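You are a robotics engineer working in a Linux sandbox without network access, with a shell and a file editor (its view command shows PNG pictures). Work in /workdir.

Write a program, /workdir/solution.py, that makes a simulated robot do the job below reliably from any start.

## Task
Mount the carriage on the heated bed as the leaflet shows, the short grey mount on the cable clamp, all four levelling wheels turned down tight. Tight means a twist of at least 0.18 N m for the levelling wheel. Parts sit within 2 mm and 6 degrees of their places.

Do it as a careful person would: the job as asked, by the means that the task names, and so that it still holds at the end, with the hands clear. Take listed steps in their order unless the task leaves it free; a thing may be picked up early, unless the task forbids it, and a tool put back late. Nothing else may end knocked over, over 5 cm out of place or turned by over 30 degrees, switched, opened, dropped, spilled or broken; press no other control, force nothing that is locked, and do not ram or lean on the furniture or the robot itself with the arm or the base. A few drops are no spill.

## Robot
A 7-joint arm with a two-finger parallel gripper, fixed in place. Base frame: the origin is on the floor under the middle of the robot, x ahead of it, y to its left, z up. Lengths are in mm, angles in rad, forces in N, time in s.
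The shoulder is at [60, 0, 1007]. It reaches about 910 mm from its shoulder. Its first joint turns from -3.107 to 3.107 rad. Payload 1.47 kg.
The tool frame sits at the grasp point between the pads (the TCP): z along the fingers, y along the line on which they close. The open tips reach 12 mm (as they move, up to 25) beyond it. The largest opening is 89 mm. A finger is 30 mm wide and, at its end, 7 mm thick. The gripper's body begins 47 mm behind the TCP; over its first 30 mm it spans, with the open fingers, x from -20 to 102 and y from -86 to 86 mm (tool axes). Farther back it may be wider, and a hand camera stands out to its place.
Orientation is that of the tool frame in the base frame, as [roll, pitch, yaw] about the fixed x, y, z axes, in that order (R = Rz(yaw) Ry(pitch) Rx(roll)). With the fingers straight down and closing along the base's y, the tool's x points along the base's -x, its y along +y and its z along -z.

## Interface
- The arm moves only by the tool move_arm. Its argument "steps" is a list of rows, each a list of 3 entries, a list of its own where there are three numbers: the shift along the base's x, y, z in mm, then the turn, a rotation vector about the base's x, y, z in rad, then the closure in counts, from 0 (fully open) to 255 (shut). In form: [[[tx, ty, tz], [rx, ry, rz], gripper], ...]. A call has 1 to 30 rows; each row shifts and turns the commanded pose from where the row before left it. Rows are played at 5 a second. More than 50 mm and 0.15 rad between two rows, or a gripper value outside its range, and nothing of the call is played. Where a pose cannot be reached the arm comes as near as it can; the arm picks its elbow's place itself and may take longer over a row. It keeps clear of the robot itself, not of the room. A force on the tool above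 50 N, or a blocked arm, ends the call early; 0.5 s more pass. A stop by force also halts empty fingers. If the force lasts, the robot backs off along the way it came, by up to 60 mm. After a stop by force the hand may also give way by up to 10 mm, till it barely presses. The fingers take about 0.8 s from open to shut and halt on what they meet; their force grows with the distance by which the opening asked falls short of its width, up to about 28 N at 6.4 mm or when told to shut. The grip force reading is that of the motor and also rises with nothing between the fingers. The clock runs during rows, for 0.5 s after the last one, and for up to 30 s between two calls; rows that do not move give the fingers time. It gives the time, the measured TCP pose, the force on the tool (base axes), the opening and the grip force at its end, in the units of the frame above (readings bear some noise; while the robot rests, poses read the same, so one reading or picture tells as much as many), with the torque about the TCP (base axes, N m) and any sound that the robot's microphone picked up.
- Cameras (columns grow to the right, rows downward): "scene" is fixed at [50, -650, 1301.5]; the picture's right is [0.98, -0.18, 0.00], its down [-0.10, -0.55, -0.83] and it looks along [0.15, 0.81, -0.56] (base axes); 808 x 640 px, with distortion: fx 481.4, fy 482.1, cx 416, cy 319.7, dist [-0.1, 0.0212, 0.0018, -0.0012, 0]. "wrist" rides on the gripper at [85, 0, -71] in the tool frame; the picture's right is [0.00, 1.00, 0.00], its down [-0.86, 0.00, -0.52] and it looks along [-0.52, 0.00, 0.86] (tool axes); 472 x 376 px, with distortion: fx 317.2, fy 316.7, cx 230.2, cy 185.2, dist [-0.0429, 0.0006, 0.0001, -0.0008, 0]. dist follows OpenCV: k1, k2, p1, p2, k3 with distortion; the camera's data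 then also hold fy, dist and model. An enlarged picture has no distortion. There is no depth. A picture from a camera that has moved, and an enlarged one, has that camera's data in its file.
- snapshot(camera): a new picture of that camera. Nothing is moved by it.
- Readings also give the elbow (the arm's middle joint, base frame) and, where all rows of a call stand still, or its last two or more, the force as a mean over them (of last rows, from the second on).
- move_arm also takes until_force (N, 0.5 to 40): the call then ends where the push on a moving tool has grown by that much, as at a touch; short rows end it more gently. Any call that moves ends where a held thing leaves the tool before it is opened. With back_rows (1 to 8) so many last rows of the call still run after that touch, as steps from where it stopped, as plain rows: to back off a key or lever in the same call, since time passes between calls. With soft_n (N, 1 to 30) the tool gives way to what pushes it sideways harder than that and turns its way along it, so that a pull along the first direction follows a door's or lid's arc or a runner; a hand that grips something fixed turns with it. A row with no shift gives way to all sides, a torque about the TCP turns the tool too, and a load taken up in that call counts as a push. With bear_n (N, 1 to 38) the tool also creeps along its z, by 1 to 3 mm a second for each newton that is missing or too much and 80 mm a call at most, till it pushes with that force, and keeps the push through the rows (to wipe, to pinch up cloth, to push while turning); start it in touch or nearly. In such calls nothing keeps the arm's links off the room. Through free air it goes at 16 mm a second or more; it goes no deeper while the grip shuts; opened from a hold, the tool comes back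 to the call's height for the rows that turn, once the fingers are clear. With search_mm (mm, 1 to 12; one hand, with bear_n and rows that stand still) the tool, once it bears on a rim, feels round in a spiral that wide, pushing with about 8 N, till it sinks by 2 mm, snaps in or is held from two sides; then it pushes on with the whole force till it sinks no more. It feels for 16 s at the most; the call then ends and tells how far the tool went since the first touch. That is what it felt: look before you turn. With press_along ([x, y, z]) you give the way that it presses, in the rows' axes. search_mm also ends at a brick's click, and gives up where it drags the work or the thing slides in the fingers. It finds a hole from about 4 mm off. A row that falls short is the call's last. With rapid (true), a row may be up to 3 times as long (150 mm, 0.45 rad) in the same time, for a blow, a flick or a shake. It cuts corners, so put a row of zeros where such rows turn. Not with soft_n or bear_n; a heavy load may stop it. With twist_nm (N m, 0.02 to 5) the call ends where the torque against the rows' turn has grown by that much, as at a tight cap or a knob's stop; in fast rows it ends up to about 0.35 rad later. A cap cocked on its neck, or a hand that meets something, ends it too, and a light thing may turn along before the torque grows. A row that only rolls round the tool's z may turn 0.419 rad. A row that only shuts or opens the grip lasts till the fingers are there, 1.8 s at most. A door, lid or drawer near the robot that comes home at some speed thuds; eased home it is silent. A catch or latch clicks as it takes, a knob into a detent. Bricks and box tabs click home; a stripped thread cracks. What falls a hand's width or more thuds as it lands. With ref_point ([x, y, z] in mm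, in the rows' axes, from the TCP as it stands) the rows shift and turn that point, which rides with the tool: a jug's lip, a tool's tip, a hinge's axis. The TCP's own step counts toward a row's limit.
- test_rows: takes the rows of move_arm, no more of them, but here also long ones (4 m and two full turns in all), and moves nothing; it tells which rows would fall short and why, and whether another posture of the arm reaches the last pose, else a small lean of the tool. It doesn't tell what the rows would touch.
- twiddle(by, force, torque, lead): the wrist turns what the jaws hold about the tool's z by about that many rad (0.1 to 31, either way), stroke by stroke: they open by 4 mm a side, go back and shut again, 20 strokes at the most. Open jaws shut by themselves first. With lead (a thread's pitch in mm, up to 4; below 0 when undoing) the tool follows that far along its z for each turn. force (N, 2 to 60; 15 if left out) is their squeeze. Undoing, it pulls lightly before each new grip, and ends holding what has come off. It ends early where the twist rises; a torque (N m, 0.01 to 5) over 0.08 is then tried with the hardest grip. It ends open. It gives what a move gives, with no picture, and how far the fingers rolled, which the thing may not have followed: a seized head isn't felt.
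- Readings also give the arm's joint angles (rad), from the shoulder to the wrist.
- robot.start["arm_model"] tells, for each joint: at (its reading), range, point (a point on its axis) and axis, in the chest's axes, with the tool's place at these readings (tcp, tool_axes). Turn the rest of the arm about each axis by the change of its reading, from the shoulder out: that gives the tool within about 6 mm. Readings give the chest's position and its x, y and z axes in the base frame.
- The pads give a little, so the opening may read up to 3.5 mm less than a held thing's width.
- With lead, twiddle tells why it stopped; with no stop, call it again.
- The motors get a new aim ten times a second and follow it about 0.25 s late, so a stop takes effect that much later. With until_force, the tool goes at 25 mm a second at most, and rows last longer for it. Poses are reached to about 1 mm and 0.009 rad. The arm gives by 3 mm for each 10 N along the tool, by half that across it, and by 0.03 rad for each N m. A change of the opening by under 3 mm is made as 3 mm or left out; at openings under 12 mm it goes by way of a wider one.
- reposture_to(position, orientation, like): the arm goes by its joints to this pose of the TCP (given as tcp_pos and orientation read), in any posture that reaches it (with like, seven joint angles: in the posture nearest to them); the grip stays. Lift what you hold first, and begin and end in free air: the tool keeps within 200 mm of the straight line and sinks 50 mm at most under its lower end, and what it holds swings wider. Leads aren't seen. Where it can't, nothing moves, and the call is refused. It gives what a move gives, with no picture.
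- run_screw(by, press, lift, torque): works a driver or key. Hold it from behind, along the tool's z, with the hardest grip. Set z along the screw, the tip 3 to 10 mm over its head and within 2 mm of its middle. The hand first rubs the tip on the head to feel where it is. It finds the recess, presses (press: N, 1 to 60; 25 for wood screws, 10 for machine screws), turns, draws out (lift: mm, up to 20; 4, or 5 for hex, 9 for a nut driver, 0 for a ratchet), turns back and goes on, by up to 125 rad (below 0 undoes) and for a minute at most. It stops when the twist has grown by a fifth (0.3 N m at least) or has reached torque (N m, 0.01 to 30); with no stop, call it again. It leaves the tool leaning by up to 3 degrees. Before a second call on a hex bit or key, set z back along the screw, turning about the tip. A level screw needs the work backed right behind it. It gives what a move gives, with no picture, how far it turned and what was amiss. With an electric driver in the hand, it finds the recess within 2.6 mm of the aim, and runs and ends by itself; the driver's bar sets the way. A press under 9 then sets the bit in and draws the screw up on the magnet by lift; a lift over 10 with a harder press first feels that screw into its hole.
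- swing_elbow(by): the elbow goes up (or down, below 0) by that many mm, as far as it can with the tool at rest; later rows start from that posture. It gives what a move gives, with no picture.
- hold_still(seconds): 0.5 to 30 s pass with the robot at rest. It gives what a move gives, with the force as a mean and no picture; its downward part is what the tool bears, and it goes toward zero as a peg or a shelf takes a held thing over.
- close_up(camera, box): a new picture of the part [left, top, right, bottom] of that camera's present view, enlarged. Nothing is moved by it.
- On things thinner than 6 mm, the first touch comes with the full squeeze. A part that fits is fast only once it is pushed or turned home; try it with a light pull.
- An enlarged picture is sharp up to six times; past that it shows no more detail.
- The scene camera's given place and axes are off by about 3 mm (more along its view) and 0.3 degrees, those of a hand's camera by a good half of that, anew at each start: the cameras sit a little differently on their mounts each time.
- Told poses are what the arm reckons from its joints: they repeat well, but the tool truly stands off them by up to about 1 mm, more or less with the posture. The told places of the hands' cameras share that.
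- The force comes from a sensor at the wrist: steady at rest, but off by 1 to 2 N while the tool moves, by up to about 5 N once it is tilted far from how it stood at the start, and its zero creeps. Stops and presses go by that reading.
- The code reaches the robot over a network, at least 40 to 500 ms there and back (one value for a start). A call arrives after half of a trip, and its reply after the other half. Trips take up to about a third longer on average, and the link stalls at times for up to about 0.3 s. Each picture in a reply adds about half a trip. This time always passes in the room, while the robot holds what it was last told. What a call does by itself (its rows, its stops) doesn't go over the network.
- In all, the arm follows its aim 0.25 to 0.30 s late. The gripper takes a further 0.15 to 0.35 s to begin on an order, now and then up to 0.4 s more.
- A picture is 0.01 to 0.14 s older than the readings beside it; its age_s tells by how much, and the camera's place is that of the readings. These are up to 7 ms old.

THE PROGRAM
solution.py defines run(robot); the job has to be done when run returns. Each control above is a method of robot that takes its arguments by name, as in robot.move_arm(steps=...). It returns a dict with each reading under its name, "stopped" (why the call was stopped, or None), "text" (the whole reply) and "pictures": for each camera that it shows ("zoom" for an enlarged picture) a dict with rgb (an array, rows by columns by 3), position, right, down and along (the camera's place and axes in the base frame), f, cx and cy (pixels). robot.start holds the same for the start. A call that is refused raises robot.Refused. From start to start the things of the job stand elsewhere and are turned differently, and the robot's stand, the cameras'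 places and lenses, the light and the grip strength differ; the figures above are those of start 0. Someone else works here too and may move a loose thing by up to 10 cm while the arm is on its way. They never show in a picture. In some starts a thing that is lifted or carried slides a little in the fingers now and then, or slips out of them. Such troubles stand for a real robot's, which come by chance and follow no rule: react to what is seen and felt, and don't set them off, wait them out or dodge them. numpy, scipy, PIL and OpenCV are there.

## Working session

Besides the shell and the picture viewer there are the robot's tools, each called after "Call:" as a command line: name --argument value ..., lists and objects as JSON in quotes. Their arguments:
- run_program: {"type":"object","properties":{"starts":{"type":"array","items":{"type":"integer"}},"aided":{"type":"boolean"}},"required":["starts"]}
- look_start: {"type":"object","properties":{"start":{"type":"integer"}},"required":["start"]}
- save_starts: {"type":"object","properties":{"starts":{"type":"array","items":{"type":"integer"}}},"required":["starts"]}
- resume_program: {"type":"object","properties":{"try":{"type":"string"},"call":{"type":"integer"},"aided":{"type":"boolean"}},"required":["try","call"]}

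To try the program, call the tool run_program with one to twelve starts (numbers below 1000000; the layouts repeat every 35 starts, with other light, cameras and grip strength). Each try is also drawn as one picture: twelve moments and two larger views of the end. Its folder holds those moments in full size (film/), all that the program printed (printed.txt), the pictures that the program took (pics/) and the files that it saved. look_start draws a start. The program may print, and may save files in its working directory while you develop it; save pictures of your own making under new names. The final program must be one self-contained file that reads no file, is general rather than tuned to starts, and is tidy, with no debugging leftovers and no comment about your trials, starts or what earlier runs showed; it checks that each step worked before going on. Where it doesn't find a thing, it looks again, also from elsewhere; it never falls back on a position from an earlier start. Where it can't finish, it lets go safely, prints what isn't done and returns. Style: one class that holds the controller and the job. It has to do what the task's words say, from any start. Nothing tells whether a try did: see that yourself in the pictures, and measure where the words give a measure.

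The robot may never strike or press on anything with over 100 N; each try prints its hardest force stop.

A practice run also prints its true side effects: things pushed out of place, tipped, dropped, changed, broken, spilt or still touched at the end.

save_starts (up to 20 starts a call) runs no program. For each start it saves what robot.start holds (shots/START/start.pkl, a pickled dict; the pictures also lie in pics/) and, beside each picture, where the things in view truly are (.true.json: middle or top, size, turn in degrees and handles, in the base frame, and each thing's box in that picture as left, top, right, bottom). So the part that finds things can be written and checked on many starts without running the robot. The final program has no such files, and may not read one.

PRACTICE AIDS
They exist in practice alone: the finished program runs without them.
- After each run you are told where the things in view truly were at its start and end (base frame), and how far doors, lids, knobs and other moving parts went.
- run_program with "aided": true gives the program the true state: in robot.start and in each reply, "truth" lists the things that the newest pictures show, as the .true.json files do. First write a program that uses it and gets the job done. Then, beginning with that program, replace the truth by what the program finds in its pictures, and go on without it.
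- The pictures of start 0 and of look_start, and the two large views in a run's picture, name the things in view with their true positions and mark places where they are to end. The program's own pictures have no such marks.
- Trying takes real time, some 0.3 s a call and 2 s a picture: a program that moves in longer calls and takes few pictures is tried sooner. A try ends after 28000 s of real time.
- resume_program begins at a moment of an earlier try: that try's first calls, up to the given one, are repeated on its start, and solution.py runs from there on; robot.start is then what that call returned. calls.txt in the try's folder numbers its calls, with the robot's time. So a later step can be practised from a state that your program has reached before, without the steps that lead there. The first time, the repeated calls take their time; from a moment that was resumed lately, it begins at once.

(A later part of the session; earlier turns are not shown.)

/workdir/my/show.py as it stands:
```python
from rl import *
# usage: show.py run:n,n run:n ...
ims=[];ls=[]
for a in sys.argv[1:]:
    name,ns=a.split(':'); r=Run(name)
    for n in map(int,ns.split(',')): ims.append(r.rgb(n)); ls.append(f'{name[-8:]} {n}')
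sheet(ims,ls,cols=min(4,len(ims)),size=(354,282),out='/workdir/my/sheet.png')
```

Call:
run_program --starts '[36,43,48,52]'

```text
start 36: the program ran to its end; ended at 1398 s after 705 calls; force stops 0; side effects: none; picture: runs/026_start36/film.png
truly, at the start (base frame, mm): cable clamp middle [447.0, 283.0, 746.0], turned -7.0 degrees; short bed mount middle [506.0, 309.0, 747.0], turned -79.0 degrees; tall bed mount middle [482.0, 238.0, 749.0], turned 104.0 degrees; tall bed mount middle [560.0, 586.0, 749.0], turned 52.0 degrees; tall bed mount middle [311.0, 388.0, 749.0], turned -14.0 degrees; bed carriage middle [741.0, 83.0, 751.0], turned -150.0 degrees; levelling wheel middle [570.0, 465.0, 746.0], turned -148.0 degrees; levelling wheel middle [582.0, 156.0, 746.0], turned 137.0 degrees; levelling wheel middle [491.0, 385.0, 746.0], turned 150.0 degrees; levelling wheel middle [624.0, 503.0, 746.0], turned -106.0 degrees; heated bed middle [658.0, 304.0, 766.0], turned -45.0 degrees
truly, at the end (base frame, mm): bed carriage middle [657.0, 304.0, 783.0], turned -47.0 degrees; levelling wheel middle [651.0, 391.0, 781.0], turned -131.0 degrees; levelling wheel middle [743.0, 291.0, 781.0], turned -98.0 degrees; levelling wheel middle [572.0, 317.0, 781.0], turned -175.0 degrees; levelling wheel middle [664.0, 218.0, 781.0], turned -84.0 degrees; heated bed middle [658.0, 304.0, 766.0], turned -47.0 degrees
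ack [-0.4  -0.77  0.  ] -47.1 0.99
1043.9 #557 screw [0. 0. 0.] 0.0
1046.7 #558 settled [ 0.21  0.27 10.26]
1048.7 #559 lowered [0.64 0.49 5.25] [0.1, 0.5, 1.6] True
1055.4 #561 thread 1.08 depth 3.04 [1.5, 2.3, 3.4] [0.0, -0.06, -0.02]
1061.8 #564 wheel [0.44 0.59 5.43] 0.01 0.88 [ 0.08  1.22  0.66  0.77 -0.44  1.15 -0.95]
1078.3 #570 wheel [0.01 0.14 5.15] 0.0 0.89 [ 0.09  1.23  0.67  0.74 -0.45  1.17 -0.95]
1093.7 #575 wheel [ 0.24 -0.01  4.87] 0.0 0.88 [ 0.1   1.2   0.61  0.78 -0.39  1.14 -0.96]
1111.1 #581 wheel [0.05 0.94 4.52] 0.0 0.89 [ 0.13  1.21  0.56  0.74 -0.34  1.16 -0.99]
1125.2 #586 wheel [ 0.05 -0.09  4.66] 0.01 0.88 [ 0.15  1.21  0.52  0.73 -0.3   1.16 -1.  ]
1143.3 #592 wheel [-0.12  0.4   4.17] 0.01 0.88 [ 0.14  1.2   0.53  0.75 -0.3   1.14 -1.  ]
1157.8 #597 wheel [-0.31 -0.43  3.9 ] 0.0 0.89 [ 0.14  1.2   0.53  0.74 -0.31  1.15 -0.99]
1172.4 #602 wheel [-0.18 -0.06  3.72] 0.01 0.88 [ 0.14  1.2   0.53  0.75 -0.3   1.15 -1.  ]
1188.8 #608 wheel [ 0.21 -0.11  3.53] 0.01 0.88 [ 0.14  1.19  0.53  0.76 -0.3   1.15 -1.  ]
1205.5 #614 wheel [-0.06  0.04  3.25] 0.01 0.88 [ 0.14  1.21  0.53  0.73 -0.3   1.16 -1.  ]
1220.6 #619 wheel [0.22 1.01 2.59] 0.0 0.89 [ 0.13  1.2   0.54  0.76 -0.31  1.14 -0.99]
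1236.3 #625 wheel [ 0.01 -0.3   2.64] 0.0 0.89 [ 0.15  1.19  0.5   0.75 -0.28  1.14 -1.  ]
1251.7 #632 wheel [-0.22 -0.35  2.15] 0.0 0.88 [ 0.15  1.2   0.51  0.73 -0.29  1.15 -1.  ]
1265.7 #637 wheel [0.36 0.64 2.11] 0.01 0.88 [ 0.16  1.2   0.48  0.73 -0.26  1.16 -1.01]
1281.7 #643 wheel [-0.45 -0.42  1.68] 0.0 0.9 [ 0.16  1.2   0.49  0.74 -0.27  1.15 -1.01]
1295.7 #648 wheel [ 0.07 -0.46  1.57] 0.0 0.88 [ 0.14  1.19  0.5   0.77 -0.27  1.13 -1.01]
1311.8 #654 wheel [0.23 0.72 1.25] 0.01 0.89 [ 0.14  1.19  0.51  0.75 -0.28  1.14 -1.01]
1329.8 #662 wheel [0.16 0.53 0.8 ] 0.0 0.9 [ 0.15  1.2   0.51  0.74 -0.28  1.15 -1.  ]
   # 666 move_arm ['stopped in row 8: the torque grew by the amount asked; the commanded pose is now the measured one']
1354.8 #678 not yet tight [0.08 0.12 0.12 0.13 0.06 0.11 0.19 0.13 0.08 0.18 0.28 0.17]
1361.5 #681 wheel [ 0.04 -0.99  0.77] 0.0 0.89 [ 0.16  1.2   0.47  0.74 -0.25  1.14 -0.98]
1386.5 #698 TIGHT [0.08 0.12 0.12 0.13 0.06 0.11 0.19 0.13 0.08 0.18 0.28 0.17 0.23 0.32 0.26 0.15 0.18 0.29 0.25 0.13 0.15 0.33 0.21 0.14 0.09 0.36 0.23]
1389.8 #701 track [ 0.27 -1.23 -0.  ] -47.1 0.99
1389.8 #702 height levelling wheel [0.54 0.45 1.91] [ 0.   -0.    0.05] 0.89 0.99
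The carriage is mounted and all four wheels are tight.

start 43: the program ran to its end; ended at 1272 s after 701 calls; force stops 0; side effects: none; picture: runs/026_start43/film.png
truly, at the start (base frame, mm): cable clamp middle [537.0, 123.0, 746.0], turned -125.0 degrees; short bed mount middle [505.0, 698.0, 747.0], turned -172.0 degrees; tall bed mount middle [427.0, 552.0, 749.0], turned 167.0 degrees; tall bed mount middle [428.0, 220.0, 749.0], turned -155.0 degrees; tall bed mount middle [567.0, 530.0, 749.0], turned -92.0 degrees; bed carriage middle [662.0, 308.0, 751.0], turned 99.0 degrees; levelling wheel middle [316.0, 349.0, 746.0], turned -141.0 degrees; levelling wheel middle [510.0, 196.0, 746.0], turned 82.0 degrees; levelling wheel middle [320.0, 497.0, 746.0], turned -131.0 degrees; levelling wheel middle [342.0, 653.0, 746.0], turned 22.0 degrees
truly, at the end (base frame, mm): tall bed mount middle [566.0, 397.0, 763.0], turned 151.0 degrees; tall bed mount middle [487.0, 323.0, 763.0], turned -150.0 degrees; bed carriage middle [481.0, 410.0, 783.0], turned 133.0 degrees; levelling wheel middle [487.0, 324.0, 781.0], turned -138.0 degrees; levelling wheel middle [395.0, 423.0, 781.0], turned 100.0 degrees; levelling wheel middle [474.0, 497.0, 781.0], turned -104.0 degrees; levelling wheel middle [567.0, 397.0, 781.0], turned -143.0 degrees; heated bed middle [481.0, 410.0, 766.0], turned -47.0 degrees
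stopped in row 9: the torque grew by the amount asked; the commanded pose is now the measured one']
1036.0 #571 not yet tight [0.06 0.05 0.08 0.06 0.08 0.06 0.19 0.12 0.19 0.28 0.2  0.05 0.01 0.13 0.2  0.19 0.05 0.21 0.31 0.14]
1042.5 #574 wheel [0.25 0.12 0.6 ] 0.0 0.89 [ 0.23  0.48  0.45  1.96 -0.28  0.77 -2.31]
1070.8 #594 TIGHT [0.06 0.05 0.08 0.06 0.08 0.06 0.19 0.12 0.19 0.28 0.2  0.05 0.01 0.13 0.2  0.19 0.05 0.21 0.31 0.14 0.22 0.27 0.22 0.15 0.12 0.21 0.19 0.17 0.09 0.3  0.21 0.19 0.11 0.18 0.28 0.16 0.11 0.18 0.34]
1074.3 #597 track [ 0.45  0.56 -0.  ] -47.1 0.98
1074.3 #598 height levelling wheel [0.02 0.12 0.67] [0.  0.  0.3] 0.9 1.0
1082.6 #602 measure levelling wheel [342.54 652.79 740.09] lean 0.0 q 0.8 flat 0.8 share 1.0 score 0.63
1088.7 #605 again [0.08 0.3  0.11] 0.74 headroom 105.82 lean 0.0 38.0 cost 0.0 room 20.0 20.0
1093.8 #608 gripped 37.5 short 0.06
1093.8 #609 in hand [ 1.3  -0.08 27.24] 0.85
1103.1 #612 grasp 37.5 moved 0.03 0.85
1103.1 #613 track [ 0.02 -0.62  0.  ] -47.17 1.0
1103.1 #613 screw [ 0.14 -0.03  0.  ] 0.92
1108.0 #616 settled [-0.42  0.19 11.16]
1110.0 #617 lowered [-0.38  0.49  5.17] [-0.5, -0.1, 0.9] True
1120.2 #620 thread 2.42 depth 3.83 [-0.2, 0.6, 1.0] [0.02, -0.06, -0.03]
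1125.9 #623 wheel [-0.03 -0.03  4.94] 0.0 0.84 [ 0.27  0.85  0.56  1.38 -0.48  1.05 -2.22]
1138.9 #628 wheel [-0.33  0.34  4.39] 0.0 0.86 [ 0.27  0.85  0.57  1.38 -0.48  1.05 -2.22]
1152.0 #633 wheel [0.09 0.83 3.36] 0.0 0.87 [ 0.27  0.85  0.56  1.38 -0.49  1.05 -2.22]
1165.0 #639 wheel [-0.05 -0.84  2.9 ] 0.0 0.86 [ 0.28  0.85  0.56  1.38 -0.49  1.05 -2.21]
1177.7 #645 wheel [0.1  1.09 2.33] 0.0 0.85 [ 0.27  0.85  0.57  1.38 -0.49  1.04 -2.21]
1193.8 #652 wheel [-0.16 -0.63  1.92] 0.0 0.84 [ 0.27  0.86  0.57  1.38 -0.49  1.04 -2.21]
1205.7 #657 wheel [0.27 0.68 1.28] 0.0 0.86 [ 0.27  0.85  0.57  1.39 -0.49  1.04 -2.21]
   # 661 move_arm ['stopped in row 12: the torque grew by the amount asked; the commanded pose is now the measured one']
1228.3 #672 not yet tight [0.05 0.03 0.09 0.17 0.24 0.27 0.25 0.16 0.11 0.14 0.35]
1234.1 #675 wheel [-0.09 -1.76  0.93] 0.0 0.86 [ 0.26  0.87  0.59  1.38 -0.52  1.05 -2.23]
1261.7 #694 TIGHT [0.05 0.03 0.09 0.17 0.24 0.27 0.25 0.16 0.11 0.14 0.35 0.14 0.16 0.25 0.29 0.19 0.09 0.19 0.28 0.21 0.16 0.01 0.27 0.25 0.17 0.06 0.26]
1265.6 #697 track [-0.05  0.7  -0.  ] -47.19 0.99
1265.6 #698 height levelling wheel [0.09 0.39 0.79] [ 0.   0.  -0.1] 0.9 1.0
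The carriage is mounted and all four wheels are tight.

start 48: the program ran to its end; ended at 1205 s after 578 calls; force stops 0; side effects: none; picture: runs/026_start48/film.png
truly, at the start (base frame, mm): cable clamp middle [349.0, 217.0, 746.0], turned -102.0 degrees; short bed mount middle [691.0, 162.0, 747.0], turned 11.0 degrees; tall bed mount middle [391.0, 294.0, 749.0], turned -26.0 degrees; tall bed mount middle [351.0, 332.0, 749.0], turned 32.0 degrees; tall bed mount middle [397.0, 468.0, 749.0], turned -162.0 degrees; bed carriage middle [472.0, 8.0, 751.0], turned -19.0 degrees; levelling wheel middle [610.0, 369.0, 746.0], turned -119.0 degrees; levelling wheel middle [562.0, 485.0, 746.0], turned 169.0 degrees; levelling wheel middle [707.0, 63.0, 746.0], turned -152.0 degrees; levelling wheel middle [682.0, 229.0, 746.0], turned 26.0 degrees
truly, at the end (base frame, mm): cable clamp middle [586.0, 248.0, 760.0], turned -92.0 degrees; short bed mount middle [586.0, 267.0, 764.0], turned -23.0 degrees; tall bed mount middle [474.0, 134.0, 763.0], turned -47.0 degrees; tall bed mount middle [581.0, 130.0, 763.0], turned 158.0 degrees; bed carriage middle [530.0, 200.0, 783.0], turned -92.0 degrees; levelling wheel middle [581.0, 130.0, 781.0], turned -146.0 degrees; levelling wheel middle [479.0, 270.0, 781.0], turned 144.0 degrees; levelling wheel middle [473.0, 134.0, 781.0], turned 142.0 degrees; levelling wheel middle [586.0, 266.0, 781.0], turned -34.0 degrees; heated bed middle [530.0, 200.0, 766.0], turned -92.0 degrees; leaflet middle [859.0, 105.0, 873.0], turned -92.0 degrees
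6] 0.01 0.83 [-0.09  0.17  0.4   2.37 -0.11  0.62 -2.36]
 949.9 #455 wheel [0.01 0.25 0.74] 0.0 0.84 [-0.09  0.17  0.4   2.37 -0.12  0.61 -2.35]
   # 458 move_arm ['stopped in row 11: the torque grew by the amount asked; the commanded pose is now the measured one']
 975.3 #469 not yet tight [0.07 0.09 0.11 0.12 0.15 0.16 0.16 0.28 0.29 0.23 0.17]
 981.7 #472 wheel [-0.01  0.03  0.33] 0.0 0.84 [-0.09  0.17  0.4   2.37 -0.11  0.61 -2.36]
1002.1 #484 TIGHT [0.07 0.09 0.11 0.12 0.15 0.16 0.16 0.28 0.29 0.23 0.17 0.27 0.18 0.12 0.37 0.28 0.3  0.18 0.16 0.32 0.28]
1005.6 #487 track [ 0.35  0.15 -0.  ] -92.21 0.99
1005.6 #488 height levelling wheel [-0.23 -0.18  0.98] [-0.  -0.   0.3] 0.83 1.0
1012.7 #492 measure levelling wheel [609.53 369.61 740.38] lean 0.0 q 0.77 flat 0.77 share 1.0 score 0.64
1020.3 #495 again [ 0.14 -0.21  0.13] 0.79 headroom 114.7 lean 0.0 38.0 cost 0.0 room 20.0 20.0
1026.3 #498 gripped 37.4 short 0.55
1026.3 #499 in hand [-0.63  0.01 27.39] 0.85
1031.1 #501 grasp 37.4 moved 0.05 0.87
1031.1 #502 track [-0.55 -0.5  -0.  ] -92.16 0.98
1031.1 #502 screw [ 0.16 -0.06  0.  ] 0.92
1034.7 #503 settled [ 0.15  0.11 10.42]
1036.7 #504 lowered [0.4  0.37 5.02] [-0.1, -0.2, 0.4] True
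1048.0 #507 thread 2.49 depth 3.68 [2.1, 2.2, 2.1] [0.07, -0.13, -0.02]
1054.2 #510 wheel [0.28 0.4  4.59] 0.0 0.82 [-0.19  0.47  0.47  1.95 -0.3   0.78 -2.21]
1074.7 #518 wheel [0.01 0.23 3.97] 0.0 0.84 [-0.21  0.48  0.49  1.95 -0.32  0.78 -2.2 ]
1087.7 #523 wheel [-0.26 -0.18  3.32] 0.0 0.84 [-0.2   0.48  0.48  1.95 -0.31  0.78 -2.21]
1101.1 #528 wheel [0.24 0.26 2.63] 0.0 0.84 [-0.21  0.48  0.49  1.95 -0.32  0.78 -2.2 ]
1117.5 #534 wheel [-0.17  0.01  2.1 ] 0.0 0.84 [-0.19  0.48  0.47  1.95 -0.3   0.78 -2.21]
1132.6 #540 wheel [0.01 0.03 1.39] 0.0 0.82 [-0.2   0.48  0.48  1.95 -0.33  0.78 -2.19]
1146.2 #545 wheel [ 0.02 -0.12  0.87] 0.0 0.84 [-0.22  0.49  0.5   1.95 -0.33  0.78 -2.19]
   # 547 move_arm ['stopped in row 12: the torque grew by the amount asked; the commanded pose is now the measured one']
1170.5 #558 not yet tight [0.13 0.05 0.14 0.14 0.21 0.24 0.28 0.37 0.21 0.12 0.22]
1176.6 #561 wheel [-0.01  0.11  0.41] 0.0 0.84 [-0.23  0.49  0.51  1.95 -0.34  0.78 -2.2 ]
1193.6 #571 TIGHT [0.13 0.05 0.14 0.14 0.21 0.24 0.28 0.37 0.21 0.12 0.22 0.15 0.32 0.26 0.34 0.23 0.15 0.21 0.44]
1197.2 #574 track [ 0.43 -0.19  0.  ] -92.3 0.98
1197.2 #575 height levelling wheel [-1.01 -0.28  1.89] [-0. -0. -0.] 0.82 1.0
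The carriage is mounted and all four wheels are tight.

start 52: the program ran to its end; ended at 1058 s after 538 calls; force stops 0; side effects: none; picture: runs/026_start52/film.png
truly, at the start (base frame, mm): cable clamp middle [330.0, -99.0, 746.0], turned 115.0 degrees; short bed mount middle [461.0, 165.0, 747.0], turned -87.0 degrees; tall bed mount middle [462.0, 109.0, 749.0], turned -169.0 degrees; tall bed mount middle [540.0, 118.0, 749.0], turned -35.0 degrees; tall bed mount middle [631.0, -126.0, 749.0], turned 12.0 degrees; bed carriage middle [593.0, -303.0, 751.0], turned 162.0 degrees; levelling wheel middle [320.0, -20.0, 746.0], turned 143.0 degrees; levelling wheel middle [586.0, 149.0, 746.0], turned -2.0 degrees; levelling wheel middle [348.0, 54.0, 746.0], turned 134.0 degrees; levelling wheel middle [358.0, 123.0, 746.0], turned 167.0 degrees; heated bed middle [480.0, -100.0, 766.0], turned -90.0 degrees; leaflet middle [810.0, -67.0, 873.0], turned -89.0 degrees
truly, at the end (base frame, mm): cable clamp middle [536.0, -53.0, 760.0], turned -92.0 degrees; short bed mount middle [536.0, -34.0, 764.0], turned -173.0 degrees; tall bed mount middle [531.0, -170.0, 763.0], turned 158.0 degrees; tall bed mount middle [424.0, -166.0, 763.0], turned -76.0 degrees; tall bed mount middle [428.0, -30.0, 763.0], turned 18.0 degrees; bed carriage middle [480.0, -99.0, 783.0], turned -92.0 degrees; levelling wheel middle [429.0, -30.0, 781.0], turned 162.0 degrees; levelling wheel middle [531.0, -170.0, 781.0], turned -56.0 degrees; levelling wheel middle [424.0, -166.0, 781.0], turned 74.0 degrees; levelling wheel middle [537.0, -34.0, 781.0], turned 175.0 degrees; heated bed middle [480.0, -100.0, 766.0], turned -92.0 degrees;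 leaflet middle [810.0, -67.0, 873.0], turned -89.0 degrees
   0.01  0.58 -2.49]
 818.4 #415 wheel [-0.04  0.31  0.58] 0.0 0.88 [-0.31  0.06 -0.12  2.5   0.02  0.58 -2.5 ]
   # 417 move_arm ['stopped in row 10: the torque grew by the amount asked; the commanded pose is now the measured one']
 847.2 #432 not yet tight [0.07 0.1  0.13 0.13 0.1  0.18 0.14 0.22 0.24 0.29 0.27 0.22 0.05 0.29 0.32]
 853.2 #435 wheel [-0.19 -0.04  0.16] 0.0 0.87 [-0.31  0.06 -0.12  2.5   0.02  0.57 -2.43]
 863.4 #441 TIGHT [0.07 0.1  0.13 0.13 0.1  0.18 0.14 0.22 0.24 0.29 0.27 0.22 0.05 0.29 0.32 0.23 0.3  0.21 0.08 0.26]
 866.7 #444 track [ 0.37 -0.13  0.  ] -92.01 0.97
 866.7 #445 height levelling wheel [-0.04 -0.17  0.67] [ 0.   -0.    0.08] 0.88 1.0
 873.4 #449 measure levelling wheel [585.85 150.56 740.91] lean 0.0 q 0.82 flat 0.82 share 1.0 score 0.63
 880.4 #452 again [-0.03  0.02  0.11] 0.83 headroom 71.95 lean 0.0 38.0 cost 0.0 room 20.0 20.0
 885.8 #455 gripped 37.2 short 0.64
 885.8 #456 in hand [-0.    0.15 27.77] 0.89
 890.9 #458 grasp 37.2 moved 0.06 0.88
 890.9 #459 track [-0.54 -0.04 -0.  ] -92.07 0.99
 890.9 #459 screw [ 0.46 -0.35  0.  ] 0.88
 897.8 #463 settled [-0.21  0.36 10.42]
 899.8 #464 lowered [-0.1   0.06  5.02] [0.2, 0.0, 0.6] True
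 910.4 #467 thread 2.41 depth 3.78 [0.5, -0.3, 0.2] [0.03, 0.04, 0.0]
 916.4 #470 wheel [0.25 0.15 4.46] 0.0 0.85 [-0.44  0.33  0.1   2.11 -0.05  0.7  -2.45]
 929.4 #475 wheel [ 0.21 -0.09  4.01] 0.0 0.84 [-0.45  0.33  0.12  2.11 -0.06  0.7  -2.44]
 945.1 #482 wheel [-0.35  0.02  3.3 ] 0.0 0.84 [-0.45  0.33  0.11  2.11 -0.05  0.7  -2.45]
 958.0 #487 wheel [0.89 0.58 2.83] 0.0 0.85 [-0.46  0.34  0.12  2.11 -0.07  0.7  -2.43]
 975.2 #494 wheel [0.28 0.14 2.  ] 0.0 0.84 [-0.46  0.34  0.13  2.11 -0.07  0.7  -2.44]
 987.7 #499 wheel [0.08 0.13 1.6 ] 0.0 0.86 [-0.48  0.34  0.14  2.11 -0.07  0.69 -2.44]
1002.0 #504 wheel [-0.02 -0.2   0.73] 0.0 0.85 [-0.48  0.34  0.14  2.1  -0.08  0.7  -2.43]
   # 507 move_arm ['stopped in row 12: the torque grew by the amount asked; the commanded pose is now the measured one']
1028.4 #520 not yet tight [0.2  0.14 0.28 0.19 0.2  0.14 0.29 0.19 0.18 0.05 0.26 0.31 0.21]
1034.3 #523 wheel [-1.08 -0.7   0.33] 0.0 0.87 [-0.5   0.35  0.16  2.1  -0.09  0.7  -2.42]
1047.2 #531 TIGHT [0.2  0.14 0.28 0.19 0.2  0.14 0.29 0.19 0.18 0.05 0.26 0.31 0.21 0.3  0.3  0.22 0.17 0.06 0.27]
1050.5 #534 track [ 0.07  0.08 -0.  ] -92.0 0.95
1050.5 #535 height levelling wheel [-0.49  0.24  1.43] [-0.   -0.    0.01] 0.84 1.0
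The carriage is mounted and all four wheels are tight.
```

View /workdir/runs/026_start52/film.png

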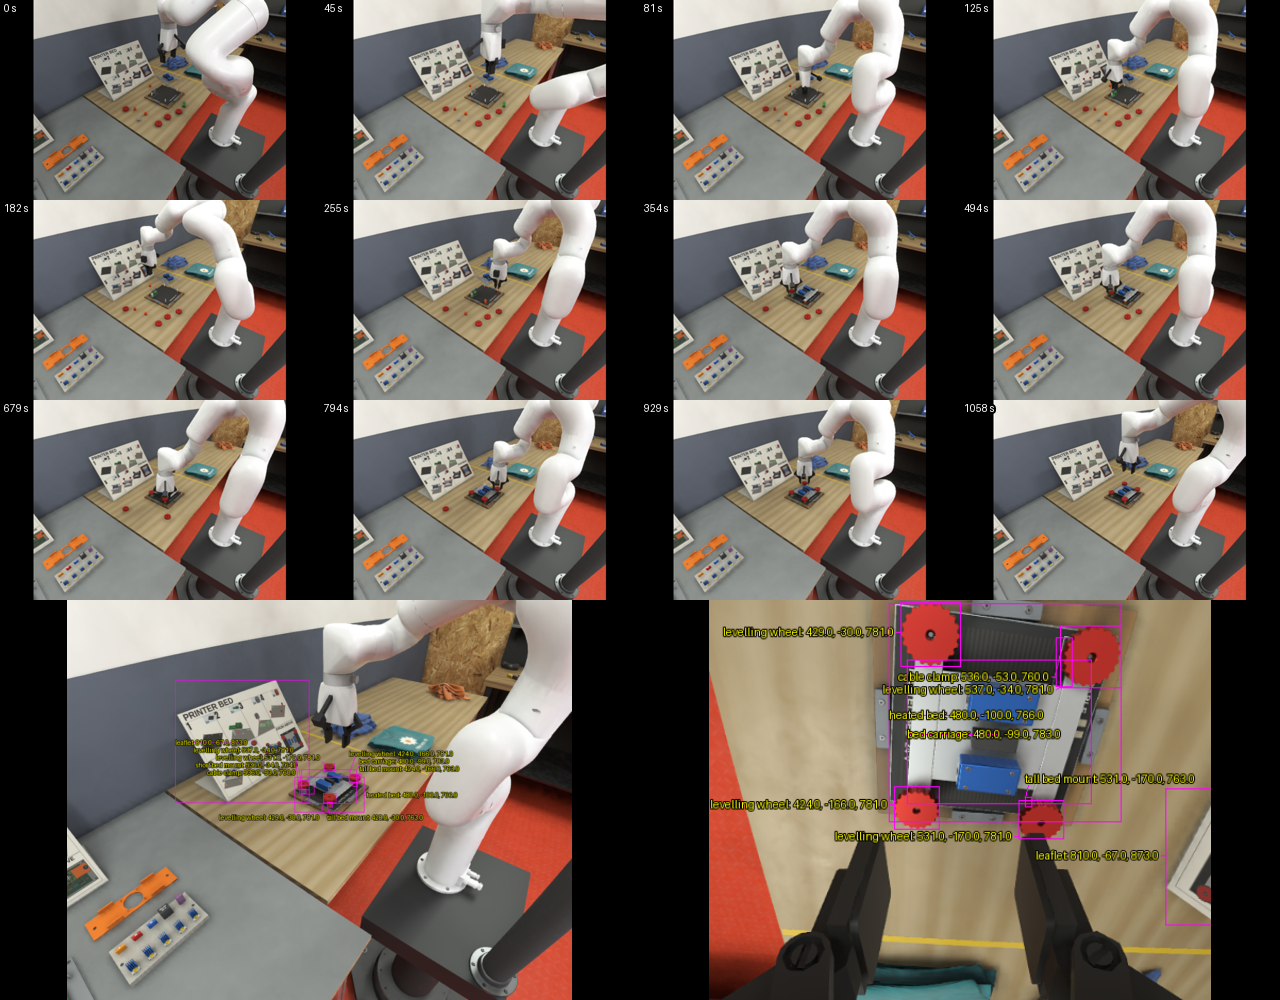

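```bash
cd /workdir && ls runs/026_start52/film; for s in 36 43 48 52; do grep -E "lookout|survey|Trying" runs/026_start$s/printed.txt | cut -c1-150; done; python3 -c "
import json,glob
f=sorted(glob.glob('/workdir/shots/17/**/*.true.json',recursive=True))[0]
print(open(f).read()[:2500])"
```

```text
00_0s.png
01_45s.png
02_81s.png
03_125s.png
04_182s.png
05_255s.png
06_354s.png
07_494s.png
08_679s.png
09_794s.png
10_929s.png
11_1058s.png
  17.7 #13 lookout 26514.0 [-140. -170.  290.] 45297
  25.1 #15 lookout 11007.0 [-260. -170.  290.] 28683
  28.2 #17 lookout 10071.0 [125.69 -93.32 290.  ] 15570
  33.3 #19 lookout 3231.0 [-145.82    0.28  290.  ] 4599
  40.9 #21 lookout 414.0 [-255.51    0.17  290.  ] 999
  40.9 #21 survey 8 [(0.98, 'level', 583, 154), (0.97, 'short', 508, 311), (0.94, 'short', 506, 305), (0.92, 'level', 572, 465), (0.91, 'level', 624, 
 322.4 #194 lookout 26793.0 [-140. -170.  290.] 47178
 329.4 #196 lookout 10647.0 [-260. -170.  290.] 29502
 332.1 #198 lookout 10377.0 [ 172.59 -119.44  290.  ] 16524
 337.3 #200 lookout 3168.0 [-145.81    0.28  290.  ] 5472
 344.8 #202 lookout 711.0 [-255.52    0.17  290.  ] 1746
 344.8 #202 survey 8 [(0.93, 'level', 572, 466), (0.93, 'level', 492, 385), (0.92, 'level', 583, 154), (0.92, 'level', 571, 466), (0.92, 'level', 625,
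 994.6 #536 lookout 28026.0 [-140. -170.  290.] 47691
1001.7 #538 lookout 10800.0 [135.58 -87.56 290.  ] 29439
1006.8 #540 lookout 10035.0 [-260. -170.  290.] 17631
1011.2 #542 lookout 3006.0 [-143.99   -4.88  290.  ] 5553
1018.0 #544 lookout 1233.0 [-252.44   -9.59  290.  ] 2034
1018.0 #544 survey 8 [(0.97, 'level', 583, 154), (0.93, 'level', 583, 155), (0.92, 'level', 582, 155), (0.91, 'level', 583, 153), (0.88, 'carri', 851,
  18.0 #13 lookout 35145.0 [-140. -170.  290.] 63963
  24.5 #15 lookout 10044.0 [205.11  17.53 290.  ] 29988
  28.4 #17 lookout 7641.0 [-140. -170.  290.] 14526
  33.2 #19 lookout 1845.0 [-136.01   40.4   290.  ] 5058
  33.2 #19 survey 7 [(0.92, 'tall ', 427, 554), (0.91, 'tall ', 567, 534), (0.91, 'short', 595, 368), (0.91, 'level', 511, 196), (0.91, 'level', 317, 
 162.1 #101 lookout 35109.0 [-140. -170.  290.] 61695
 168.0 #103 lookout 8640.0 [203.24  12.89 290.  ] 27972
 173.7 #105 lookout 7587.0 [-140. -170.  290.] 16911
 177.9 #107 lookout 2403.0 [ 220. -170.  290.] 7146
 177.9 #107 survey 7 [(0.95, 'level', 318, 499), (0.92, 'tall ', 567, 531), (0.92, 'level', 317, 349), (0.91, 'level', 511, 196), (0.91, 'level', 321,
 267.8 #149 lookout 35910.0 [-140. -170.  290.] 74061
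 273.7 #151 lookout 16677.0 [ 220. -170.  290.] 36945
 277.3 #153 lookout 7713.0 [-140. -170.  290.] 24021
 281.1 #155 lookout 5553.0 [ 97.48  45.21 290.  ] 11142
 286.2 #157 lookout 423.0 [-260. -170.  290.] 2052
 286.2 #157 survey 8 [(1.19, 'carri', 767, 168), (0.96, 'level', 322, 498), (0.93, 'tall ', 567, 531), (0.92, 'level', 512, 195), (0.91, 'level', 317,
  21.9 #13 lookout 36945.0 [ 220. -170.  290.] 74691
  29.3 #15 lookout 25380.0 [-260. -170.  290.] 41805
  34.2 #17 lookout 7479.0 [ 220. -170.  290.] 16578
  39.1 #19 lookout 4518.0 [-140.   60.  290.] 8127
  46.9 #21 lookout 792.0 [ 220. -170.  290.] 1584
  46.9 #21 survey 8 [(0.96, 'level', 682, 228), (0.94, 'level', 562, 485), (0.94, 'level', 707, 59), (0.93, 'level', 680, 227), (0.93, 'carri', 496, -
  23.4 #13 lookout 34209.0 [-145.79 -133.56  290.  ] 74952
  30.5 #15 lookout 9738.0 [220.  60. 290.] 43029
  37.2 #17 lookout 6804.0 [-145.79 -133.56  290.  ] 23130
  46.3 #20 lookout 6156.0 [ 220. -170.  290.] 14247
  50.6 #22 lookout 1350.0 [220.  60. 290.] 5562
  50.6 #22 survey 8 [(0.99, 'carri', 594, -309), (0.96, 'level', 355, 121), (0.92, 'tall ', 632, -125), (0.91, 'level', 319, -20), (0.91, 'level', 319
{"time_s": 0.0, "things": [{"name": "cable clamp", "centre": [330.0, -99.0, 746.0], "size": [55.0, 18.0, 13.0], "yaw": 115.0, "tilt": 0, "foot_top_z": [740.0, 753.0], "box": [221, 490, 250, 503]}, {"name": "short bed mount", "centre": [461.0, 165.0, 747.0], "size": [16.0, 16.0, 15.0], "yaw": -87.0, "tilt": 0, "foot_top_z": [740.0, 755.0], "box": [199, 415, 206, 423]}, {"name": "tall bed mount", "centre": [462.0, 109.0, 749.0], "size": [16.0, 16.0, 18.0], "yaw": -169.0, "tilt": 0, "foot_top_z": [740.0, 758.0], "box": [212, 421, 220, 430]}, {"name": "tall bed mount", "centre": [540.0, 118.0, 749.0], "size":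 [16.0, 16.0, 18.0], "yaw": -35.0, "tilt": 0, "foot_top_z": [740.0, 758.0], "box": [233, 402, 240, 410]}, {"name": "tall bed mount", "centre": [631.0, -126.0, 749.0], "size": [16.0, 16.0, 18.0], "yaw": 12.0, "tilt": 0, "foot_top_z": [740.0, 758.0], "box": [323, 407, 329, 416]}, {"name": "bed carriage", "centre": [593.0, -303.0, 751.0], "size": [156.0, 128.0, 23.0], "yaw": 162.0, "tilt": 0, "foot_top_z": [740.0, 763.0], "box": [335, 414, 416, 478]}, {"name": "levelling wheel", "centre": [320.0, -20.0, 746.0], "size": [38.0, 38.0, 13.0], "yaw": 143.0, "tilt": 0, "foot_top_z": [740.0, 753.0], "box": [196, 476, 216, 494]}, {"name": "levelling wheel", "centre": [586.0, 149.0, 746.0], "size": [38.0, 38.0, 13.0], "yaw": -2.0, "tilt": 0, "foot_top_z": [740.0, 753.0], "box": [233, 388, 248, 398]}, {"name": "levelling wheel", "centre": [348.0, 54.0, 746.0], "size": [38.0, 38.0, 13.0], "yaw": 134.0, "tilt": 0, "foot_top_z": [740.0, 753.0], "box": [186, 456, 204, 473]}, {"name": "levelling wheel", "centre": [358.0, 123.0, 746.0], "size": [38.0, 38.0, 13.0], "yaw": 167.0, "tilt": 0, "foot_top_z": [740.0, 753.0], "box": [170, 444, 189, 459]}, {"name": "heated bed", "centre": [480.0, -100.0, 766.0], "size": [165.0, 165.0, 33.0], "yaw": -90.0, "tilt": 0, "foot_top_z": [750.0, 783.0], "box": [230, 413, 329, 487]}]}
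```

```bash
cd /workdir && grep -E "measure|survey|again|height" runs/026_start43/printed.txt | head -40 | cut -c1-900; echo; grep -E "measure|survey|again|height" runs/026_start36/printed.txt | cut -c1-130 | head -70
```

```text
  33.2 #19 survey 7 [(0.92, 'tall ', 427, 554), (0.91, 'tall ', 567, 534), (0.91, 'short', 595, 368), (0.91, 'level', 511, 196), (0.91, 'level', 317, 349), (0.91, 'level', 320, 499), (0.9, 'level', 318, 349), (0.9, 'tall ', 567, 534), (0.89, 'level', 511, 198), (0.89, 'tall ', 429, 221), (0.89, 'tall ', 568, 532), (0.88, 'level', 341, 656), (0.88, 'level', 317, 348), (0.88, 'level', 321, 498), (0.87, 'carri', 652, 45), (0.84, 'tall ', 429, 220), (0.8, 'cable', 536, 124), (0.78, 'level', 339, 657), (0.77, 'carri', 665, 310), (0.76, 'tall ', 430, 220), (0.69, 'carri', 664, 314), (0.63, 'cable', 539, 125), (0.48, 'tall ', 222, 238), (0.4, 'short', 699, 391), (0.35, 'carri', 768, 108), (0.34, 'level', 329, 505), (0.22, 'tall ', 339, 219), (0.2, 'short', 88, 461), (0.19, 'level', 569, 536), (0.18, 'short', 430, 372), (0.1, 'short', 702, 370), (0.06, 'short', 429, 370), (0.06, 'short', 716, 14
  68.7 #47 measure cable clamp [547.74 138.27 739.99] lean 0.0 q 0.81 flat 0.81 share 0.83 score 0.87
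  73.7 #50 again [-0.24 -0.23 -0.03] 0.81 headroom 412.72 lean 0.0 18.0 cost 0.0 room 20.0 20.0
  96.2 #66 height cable clamp [0.2  0.74 0.61] [ 0. -0. -0.] 0.8 0.82
 108.4 #74 measure short mount [  3.03 416.7  740.02] lean 0.0 q 0.23 flat 0.23 share 0.77 score 0.65
 123.3 #81 measure short mount [609.78 371.24 744.61] lean 0.95 q 0.62 flat 0.4 share 0.9 score 0.76
 133.0 #86 measure short mount [617.47 225.9  751.97] lean 1.92 q 0.43 flat 0.34 share 0.89 score 0.85
 133.0 #87 measure short mount [706.83 276.49 748.02] lean 1.57 q 0.3 flat 0.3 share 1.0 score 0.71
 143.4 #92 measure short mount [649.17 313.02 747.99] lean 1.57 q 0.29 flat 0.29 share 0.98 score 0.6
 177.9 #107 survey 7 [(0.95, 'level', 318, 499), (0.92, 'tall ', 567, 531), (0.92, 'level', 317, 349), (0.91, 'level', 511, 196), (0.91, 'level', 321, 497), (0.9, 'tall ', 428, 553), (0.9, 'tall ', 568, 531), (0.9, 'tall ', 428, 220), (0.89, 'level', 320, 499), (0.89, 'level', 343, 654), (0.88, 'level', 316, 349), (0.88, 'level', 317, 349), (0.86, 'short', 596, 367), (0.85, 'tall ', 429, 220), (0.84, 'carri', 871, 275), (0.79, 'tall ', 428, 221), (0.77, 'tall ', 566, 528), (0.76, 'carri', 664, 307), (0.76, 'tall ', 427, 554), (0.74, 'level', 510, 204), (0.74, 'carri', 664, 307), (0.72, 'level', 323, 233), (0.49, 'short', 699, 390), (0.49, 'short', 233, 642), (0.42, 'level', 337, 655), (0.39, 'short', 88, 461), (0.29, 'short', 435, 363), (0.28, 'tall ', 345, 642), (0.23, 'short', 423, 374), (0.22, 'short', 701, 369), (0.11, 'short', 420, 378), (0.07, 'level', 567, 530), (0.06, 'level', 33
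 184.1 #110 measure short mount [710.38 383.68 750.66] lean 1.78 q 0.57 flat 0.55 share 0.87 score 0.66
 193.5 #115 measure short mount [616.96 375.4  760.76] lean 1.1 q 0.64 flat 0.39 share 0.9 score 0.68
 204.9 #120 measure short mount [147.2  561.1  740.02] lean 0.0 q 0.21 flat 0.19 share 0.8 score 0.66
 209.5 #123 measure short mount [-13.94 431.28 749.38] lean 1.28 q 0.14 flat 0.08 share 0.99 score 0.68
 215.1 #126 measure short mount [422.88 368.39 761.48] lean 0.2 q 0.39 flat 0.36 share 1.0 score 0.45
 222.8 #129 measure short mount [412.56 391.77 754.02] lean 0.0 q 0.32 flat 0.32 share 1.0 score 0.42
 222.8 #130 measure short mount [438.73 361.89 757.53] lean 1.2 q 0.58 flat 0.32 share 1.0 score 0.49
 233.2 #133 measure short mount [431.47 374.77 754.01] lean 0.0 q 0.34 flat 0.32 share 1.0 score 0.43
 233.2 #134 measure short mount [443.38 359.81 754.02] lean 0.0 q 0.38 flat 0.38 share 1.0 score 0.42
 244.3 #137 measure short mount [595.96 351.15 747.34] lean 2.23 q 0.36 flat 0.22 share 0.98 score 0.87
 286.2 #157 survey 8 [(1.19, 'carri', 767, 168), (0.96, 'level', 322, 498), (0.93, 'tall ', 567, 531), (0.92, 'level', 512, 195), (0.91, 'level', 317, 349), (0.91, 'level', 343, 654), (0.91, 'level', 321, 498), (0.9, 'level', 321, 499), (0.9, 'level', 317, 349), (0.89, 'tall ', 568, 531), (0.89, 'tall ', 568, 532), (0.89, 'level', 509, 197), (0.88, 'level', 317, 349), (0.88, 'tall ', 429, 219), (0.87, 'tall ', 427, 553), (0.87, 'tall ', 428, 554), (0.87, 'tall ', 428, 553), (0.87, 'tall ', 567, 531), (0.86, 'tall ', 567, 531), (0.84, 'tall ', 427, 220), (0.81, 'tall ', 427, 552), (0.78, 'tall ', 428, 221), (0.76, 'carri', 665, 306), (0.76, 'level', 327, 496), (0.54, 'short', 504, 701), (0.52, 'short', 859, 296), (0.44, 'short', 751, 180), (0.42, 'short', 88, 460),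 (0.4, 'short', 504, 701), (0.38, 'short', 704, 355), (0.32, 'tall ', 432, 555), (0.27, 'tall ', 222, 238), (0.25, 'tall ', 33
 299.5 #161 measure short mount [506.08 698.15 740.02] lean 0.0 q 0.8 flat 0.8 share 0.9 score 0.93
 304.6 #164 again [-0.27  0.18  0.05] 0.8 headroom 21.49 lean 0.6 16.0 cost 0.0 room 20.0 20.0
 335.7 #179 measure short mount [295.32 587.04 740.06] lean 0.0 q 0.9 flat 0.9 share 0.97 score 0.87
 340.4 #182 again [0.16 0.01 0.08] 0.91 headroom 144.68 lean 0.0 16.0 cost 0.0 room 20.0 20.0
 362.7 #199 height short mount [-1.25  0.14  1.04] [-0. -0. -0.] 0.89 0.97
 367.8 #203 measure tall mount [567.77 530.5  740.07] lean 0.0 q 0.87 flat 0.87 share 0.93 score 0.91
 374.4 #206 again [-0.11 -0.15  0.06] 0.87 headroom 20.05 lean 0.12 16.0 cost 0.0 room 11.27 14.51
 396.4 #218 measure tall mount [349.87 550.2  740.07] lean 0.0 q 0.9 flat 0.9 share 0.94 score 0.9
 400.9 #221 again [-0.42  0.03  0.07] 0.89 headroom 99.1 lean 0.0 16.0 cost 0.0 room 20.0 20.0
   # 232 move_arm ['the tool went since the first touch: [-1.0, -1.8, -27.4]', 'stopped in row 5: it sank and bears again, or is held from two sides; the commanded pose is now the measured one']
 419.5 #232 searched [-0.44 -1.94 -0.33] [-0.6, -0.8, 0.6] stopped in row 5: it sank and bears again, or is held from two sides; the commanded pose is now the measured one
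 422.5 #236 height tall mount [0.16 0.08 1.23] [ 0.  0. -0.] 0.87 0.81
 427.8 #240 measure tall mount [428.24 220.09 740.07] lean 0.0 q 0.9 flat 0.9 share 0.94 score 0.91
 432.4 #243 again [0.15 0.12 0.06] 0.85 headroom 322.12 lean 0.0 16.0 cost 0.0 room 20.0 20.0
   # 254 move_arm ['the tool went since the first touch: [-1.7, -2.6, 0.0]', 'stopped in row 5: it sank and bears again, or is held from two sides; the commanded pose is now the measured one']
 456.0 #254 searched [-1.35 -1.81 -0.26] [0.9, 0.8, 0.3] stopped in row 5: it sank and bears again, or is held from two sides; the commanded pose is now the measured one
 459.0 #258 height tall mount [ 0.52 -0.15  1.46] [-0.  0. -0.] 0.9 0.8
 464.3 #262 measure tall mount [427.48 553.02 740.07] lean 0.0 q 0.89 flat 0.89 share 0.94 score 0.88
 470.0 #265 again [ 0.06 -0.25  0.08] 0.88 headroom 81.36 lean 0.0 16.0 cost 0.0 room 9.15 11.72

  40.9 #21 survey 8 [(0.98, 'level', 583, 154), (0.97, 'short', 508, 311), (0.94, 'short', 506, 305), (0.92, 'level', 572, 465), (
  82.4 #50 measure cable clamp [428.65 285.29 740.51] lean 0.0 q 0.88 flat 0.88 share 0.83 score 0.89
  90.0 #53 again [0.33 0.15 0.05] 0.84 headroom 312.86 lean 0.0 18.0 cost 0.0 room 7.31 20.0
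 110.7 #67 height cable clamp [0.51 0.39 0.61] [-0. -0.  0.] 0.78 0.83
 116.3 #71 measure short mount [505.88 308.42 740.55] lean 0.0 q 0.9 flat 0.9 share 0.98 score 0.89
 122.6 #74 again [0.42 0.13 0.05] 0.89 headroom 263.07 lean 0.0 16.0 cost 0.0 room 3.11 4.51
 142.5 #88 height short mount [1.08 0.35 1.27] [ 0.  0. -0.] 0.9 0.96
 148.5 #92 measure tall mount [560.36 585.66 740.56] lean 0.0 q 0.81 flat 0.81 share 0.93 score 0.93
 154.1 #95 again [0.01 0.5  0.07] 0.78 headroom 29.66 lean 0.24 16.0 cost 0.0 room 20.0 20.0
 177.9 #109 measure tall mount [507.68 513.01 740.57] lean 0.0 q 0.89 flat 0.89 share 0.95 score 0.89
 183.2 #112 again [-0.1   0.31  0.08] 0.88 headroom 90.81 lean 0.0 16.0 cost 0.0 room 20.0 20.0
 211.3 #132 height tall mount [-0.1   1.08  1.55] [-0.  0.  0.] 0.92 0.81
 216.5 #136 measure tall mount [482.4  238.37 740.57] lean 0.0 q 0.9 flat 0.9 share 0.94 score 0.9
 221.7 #139 again [0.48 0.06 0.06] 0.87 headroom 304.11 lean 0.0 16.0 cost 0.0 room 20.0 20.0
   # 150 move_arm ['the tool went since the first touch: [-1.7, -2.6, 0.0]', 'stopped in row 5: it sank and bears again, or is hel
 247.7 #150 searched [-1.75 -2.09 -0.92] [0.7, 0.6, 1.1] stopped in row 5: it sank and bears again, or is held from two sides; the
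 250.9 #154 height tall mount [0.56 0.27 2.21] [-0.  0. -0.] 0.93 0.8
 257.5 #158 measure tall mount [311.07 388.19 740.57] lean 0.0 q 0.9 flat 0.9 share 0.94 score 0.89
 264.1 #161 again [-0.49 -0.11  0.06] 0.86 headroom 347.65 lean 0.24 16.0 cost 0.0 room 8.53 20.0
 285.5 #174 height tall mount [0.15 1.36 2.29] [-0.  0. -0.] 0.9 0.78
 344.8 #202 survey 8 [(0.93, 'level', 572, 466), (0.93, 'level', 492, 385), (0.92, 'level', 583, 154), (0.92, 'level', 571, 466), 
 354.4 #206 measure carriage [741.14  83.04 740.42] lean 0.0 q 0.87 flat 0.87 share 0.79 score 0.79
 358.7 #208 again [-0.18  0.32 -0.48] 0.8 headroom 256.91 lean 0.0 82.0 cost 0.0 room 20.0 20.0
 378.9 #221 height carriage [ 0.15  0.38 -0.93] [ 0. -0.  0.] 0.76 0.78
 385.3 #225 measure levelling wheel [570.37 465.51 740.63] lean 0.0 q 0.9 flat 0.9 share 1.0 score 0.66
 391.2 #228 again [ 0.11 -0.16  0.11] 0.9 headroom 78.65 lean 0.0 38.0 cost 0.0 room 13.73 13.73
   # 278 move_arm ['stopped in row 11: the torque grew by the amount asked; the commanded pose is now the measured one']
 562.8 #313 height levelling wheel [-0.3   0.58  0.8 ] [-0.    0.    0.09] 0.9 1.0
 568.0 #317 measure levelling wheel [491.37 384.9  740.62] lean 0.0 q 0.89 flat 0.89 share 1.0 score 0.71
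 574.1 #320 again [0.43 0.38 0.04] 0.89 headroom 200.65 lean 0.0 38.0 cost 0.0 room 20.0 20.0
   # 372 move_arm ['stopped in row 10: the torque grew by the amount asked; the commanded pose is now the measured one']
 753.2 #410 height levelling wheel [-0.49 -0.05  0.88] [ 0.   -0.    0.26] 0.91 1.0
 758.7 #414 measure levelling wheel [581.94 155.51 740.57] lean 0.0 q 0.94 flat 0.94 share 0.54 score 0.73
 764.4 #417 measure levelling wheel [623.92 502.5  740.61] lean 0.0 q 0.82 flat 0.82 share 1.0 score 0.61
 770.8 #420 again [-0.38  0.39  0.18] 0.88 headroom 46.22 lean 0.24 38.0 cost 0.0 room 20.0 20.0
 792.7 #432 measure levelling wheel [560.6  458.35 740.63] lean 0.0 q 0.92 flat 0.92 share 1.0 score 0.65
 799.1 #435 again [0.22 0.17 0.1 ] 0.85 headroom 90.53 lean 0.0 38.0 cost 0.0 room 8.37 8.37
   # 484 move_arm ['stopped in row 8: the torque grew by the amount asked; the commanded pose is now the measured one']
 976.5 #525 height levelling wheel [-0.04 -0.15  0.36] [ 0.   -0.    0.29] 0.9 0.62
1018.0 #544 survey 8 [(0.97, 'level', 583, 154), (0.93, 'level', 583, 155), (0.92, 'level', 582, 155), (0.91, 'level', 583, 153), 
1025.2 #547 measure levelling wheel [582.44 154.93 740.62] lean 0.0 q 0.84 flat 0.84 share 1.0 score 0.65
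1031.6 #550 again [-0.06 -0.02  0.1 ] 0.67 headroom 334.38 lean 0.24 38.0 cost 0.0 room 19.2 20.0
   # 666 move_arm ['stopped in row 8: the torque grew by the amount asked; the commanded pose is now the measured one']
1389.8 #702 height levelling wheel [0.54 0.45 1.91] [ 0.   -0.    0.05] 0.89 0.99
```

```bash
cd /workdir && grep -B5 searched runs/026_start43/printed.txt runs/026_start36/printed.txt -h | cut -c1-140; grep -c searched runs/02[56]*/printed.txt runs/018*/printed.txt; python3 - <<'E'
import pickle
st,calls=pickle.load(open('/workdir/runs/026_start36/calls.pkl','rb'))
print([(i,n[:4]) for i,(n,kw,r) in enumerate(calls,1) if n in('snapshot','close_up') and (174<i<207 or 410<i<416 or 522<i<527)])
st,calls=pickle.load(open('/workdir/runs/026_start43/calls.pkl','rb'))
print([(i,n[:4]) for i,(n,kw,r) in enumerate(calls,1) if n in('snapshot',) and (i<20 or 92<i<108 or 137<i<162)])
E
```

```text
 409.3 #228 track [ 0.27  0.67 -0.  ] -44.82 0.93
 409.3 #228 screw [-0.23 -0.23  0.  ] 0.91
 412.4 #230 settled [ 0.33 -0.21 31.97]
 413.9 #231 lowered [ 0.36 -0.04 27.07] [-0.1, -0.3, 0.1] True
   # 232 move_arm ['the tool went since the first touch: [-1.0, -1.8, -27.4]', 'stopped in row 5: it sank and bears again, or is held from t
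 419.5 #232 searched [-0.44 -1.94 -0.33] [-0.6, -0.8, 0.6] stopped in row 5: it sank and bears again, or is held from two sides; the command
--
 441.7 #251 track [ 0.05 -0.26  0.  ] -44.64 1.0
 441.7 #251 screw [-0.04 -0.3   0.  ] 0.95
 443.6 #252 settled [ 0.26 -0.13 32.44]
 445.4 #253 lowered [ 0.25  0.09 26.84] [0.1, -0.7, 0.0] True
   # 254 move_arm ['the tool went since the first touch: [-1.7, -2.6, 0.0]', 'stopped in row 5: it sank and bears again, or is held from two
 456.0 #254 searched [-1.35 -1.81 -0.26] [0.9, 0.8, 0.3] stopped in row 5: it sank and bears again, or is held from two sides; the commanded
--
 231.3 #146 track [ 0.11 -0.24  0.  ] -45.02 0.99
 231.3 #146 screw [-0.17 -0.25  0.  ] 0.93
 235.0 #148 settled [ 0.09  0.31 32.08]
 236.9 #149 lowered [-0.35 -0.09 26.28] [-0.5, -0.1, -0.3] True
   # 150 move_arm ['the tool went since the first touch: [-1.7, -2.6, 0.0]', 'stopped in row 5: it sank and bears again, or is held from two
 247.7 #150 searched [-1.75 -2.09 -0.92] [0.7, 0.6, 1.1] stopped in row 5: it sank and bears again, or is held from two sides; the commanded
runs/025_start18/printed.txt:3
runs/025_start19/printed.txt:1
runs/025_start36/printed.txt:0
runs/025_start37/printed.txt:3
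runs/025_start40/printed.txt:0
runs/025_start43/printed.txt:3
runs/026_start36/printed.txt:1
runs/026_start43/printed.txt:2
runs/026_start48/printed.txt:2
runs/026_start52/printed.txt:3
runs/018_start12/printed.txt:0
runs/018_start14/printed.txt:0
runs/018_start15/printed.txt:1
runs/018_start16/printed.txt:1
runs/018_start18/printed.txt:1
runs/018_start19/printed.txt:1
runs/018_start21/printed.txt:3
runs/018_start22/printed.txt:1
[(178, 'snap'), (180, 'snap'), (182, 'snap'), (184, 'snap'), (188, 'snap'), (190, 'snap'), (192, 'snap'), (194, 'snap'), (196, 'snap'), (198, 'snap'), (200, 'snap'), (202, 'snap'), (205, 'snap'), (206, 'clos'), (413, 'snap'), (414, 'clos'), (524, 'clos'), (525, 'clos')]
[(4, 'snap'), (7, 'snap'), (9, 'snap'), (11, 'snap'), (13, 'snap'), (15, 'snap'), (17, 'snap'), (19, 'snap'), (95, 'snap'), (97, 'snap'), (99, 'snap'), (101, 'snap'), (103, 'snap'), (105, 'snap'), (107, 'snap'), (139, 'snap'), (141, 'snap'), (143, 'snap'), (145, 'snap'), (147, 'snap'), (149, 'snap'), (151, 'snap'), (153, 'snap'), (155, 'snap'), (157, 'snap'), (160, 'snap')]
```

```bash
cd /workdir/my && python3 show.py 026_start36:178,180,182,184,205,413,414,525 026_start43:11,99,143,160
```

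```text
(no output)
```

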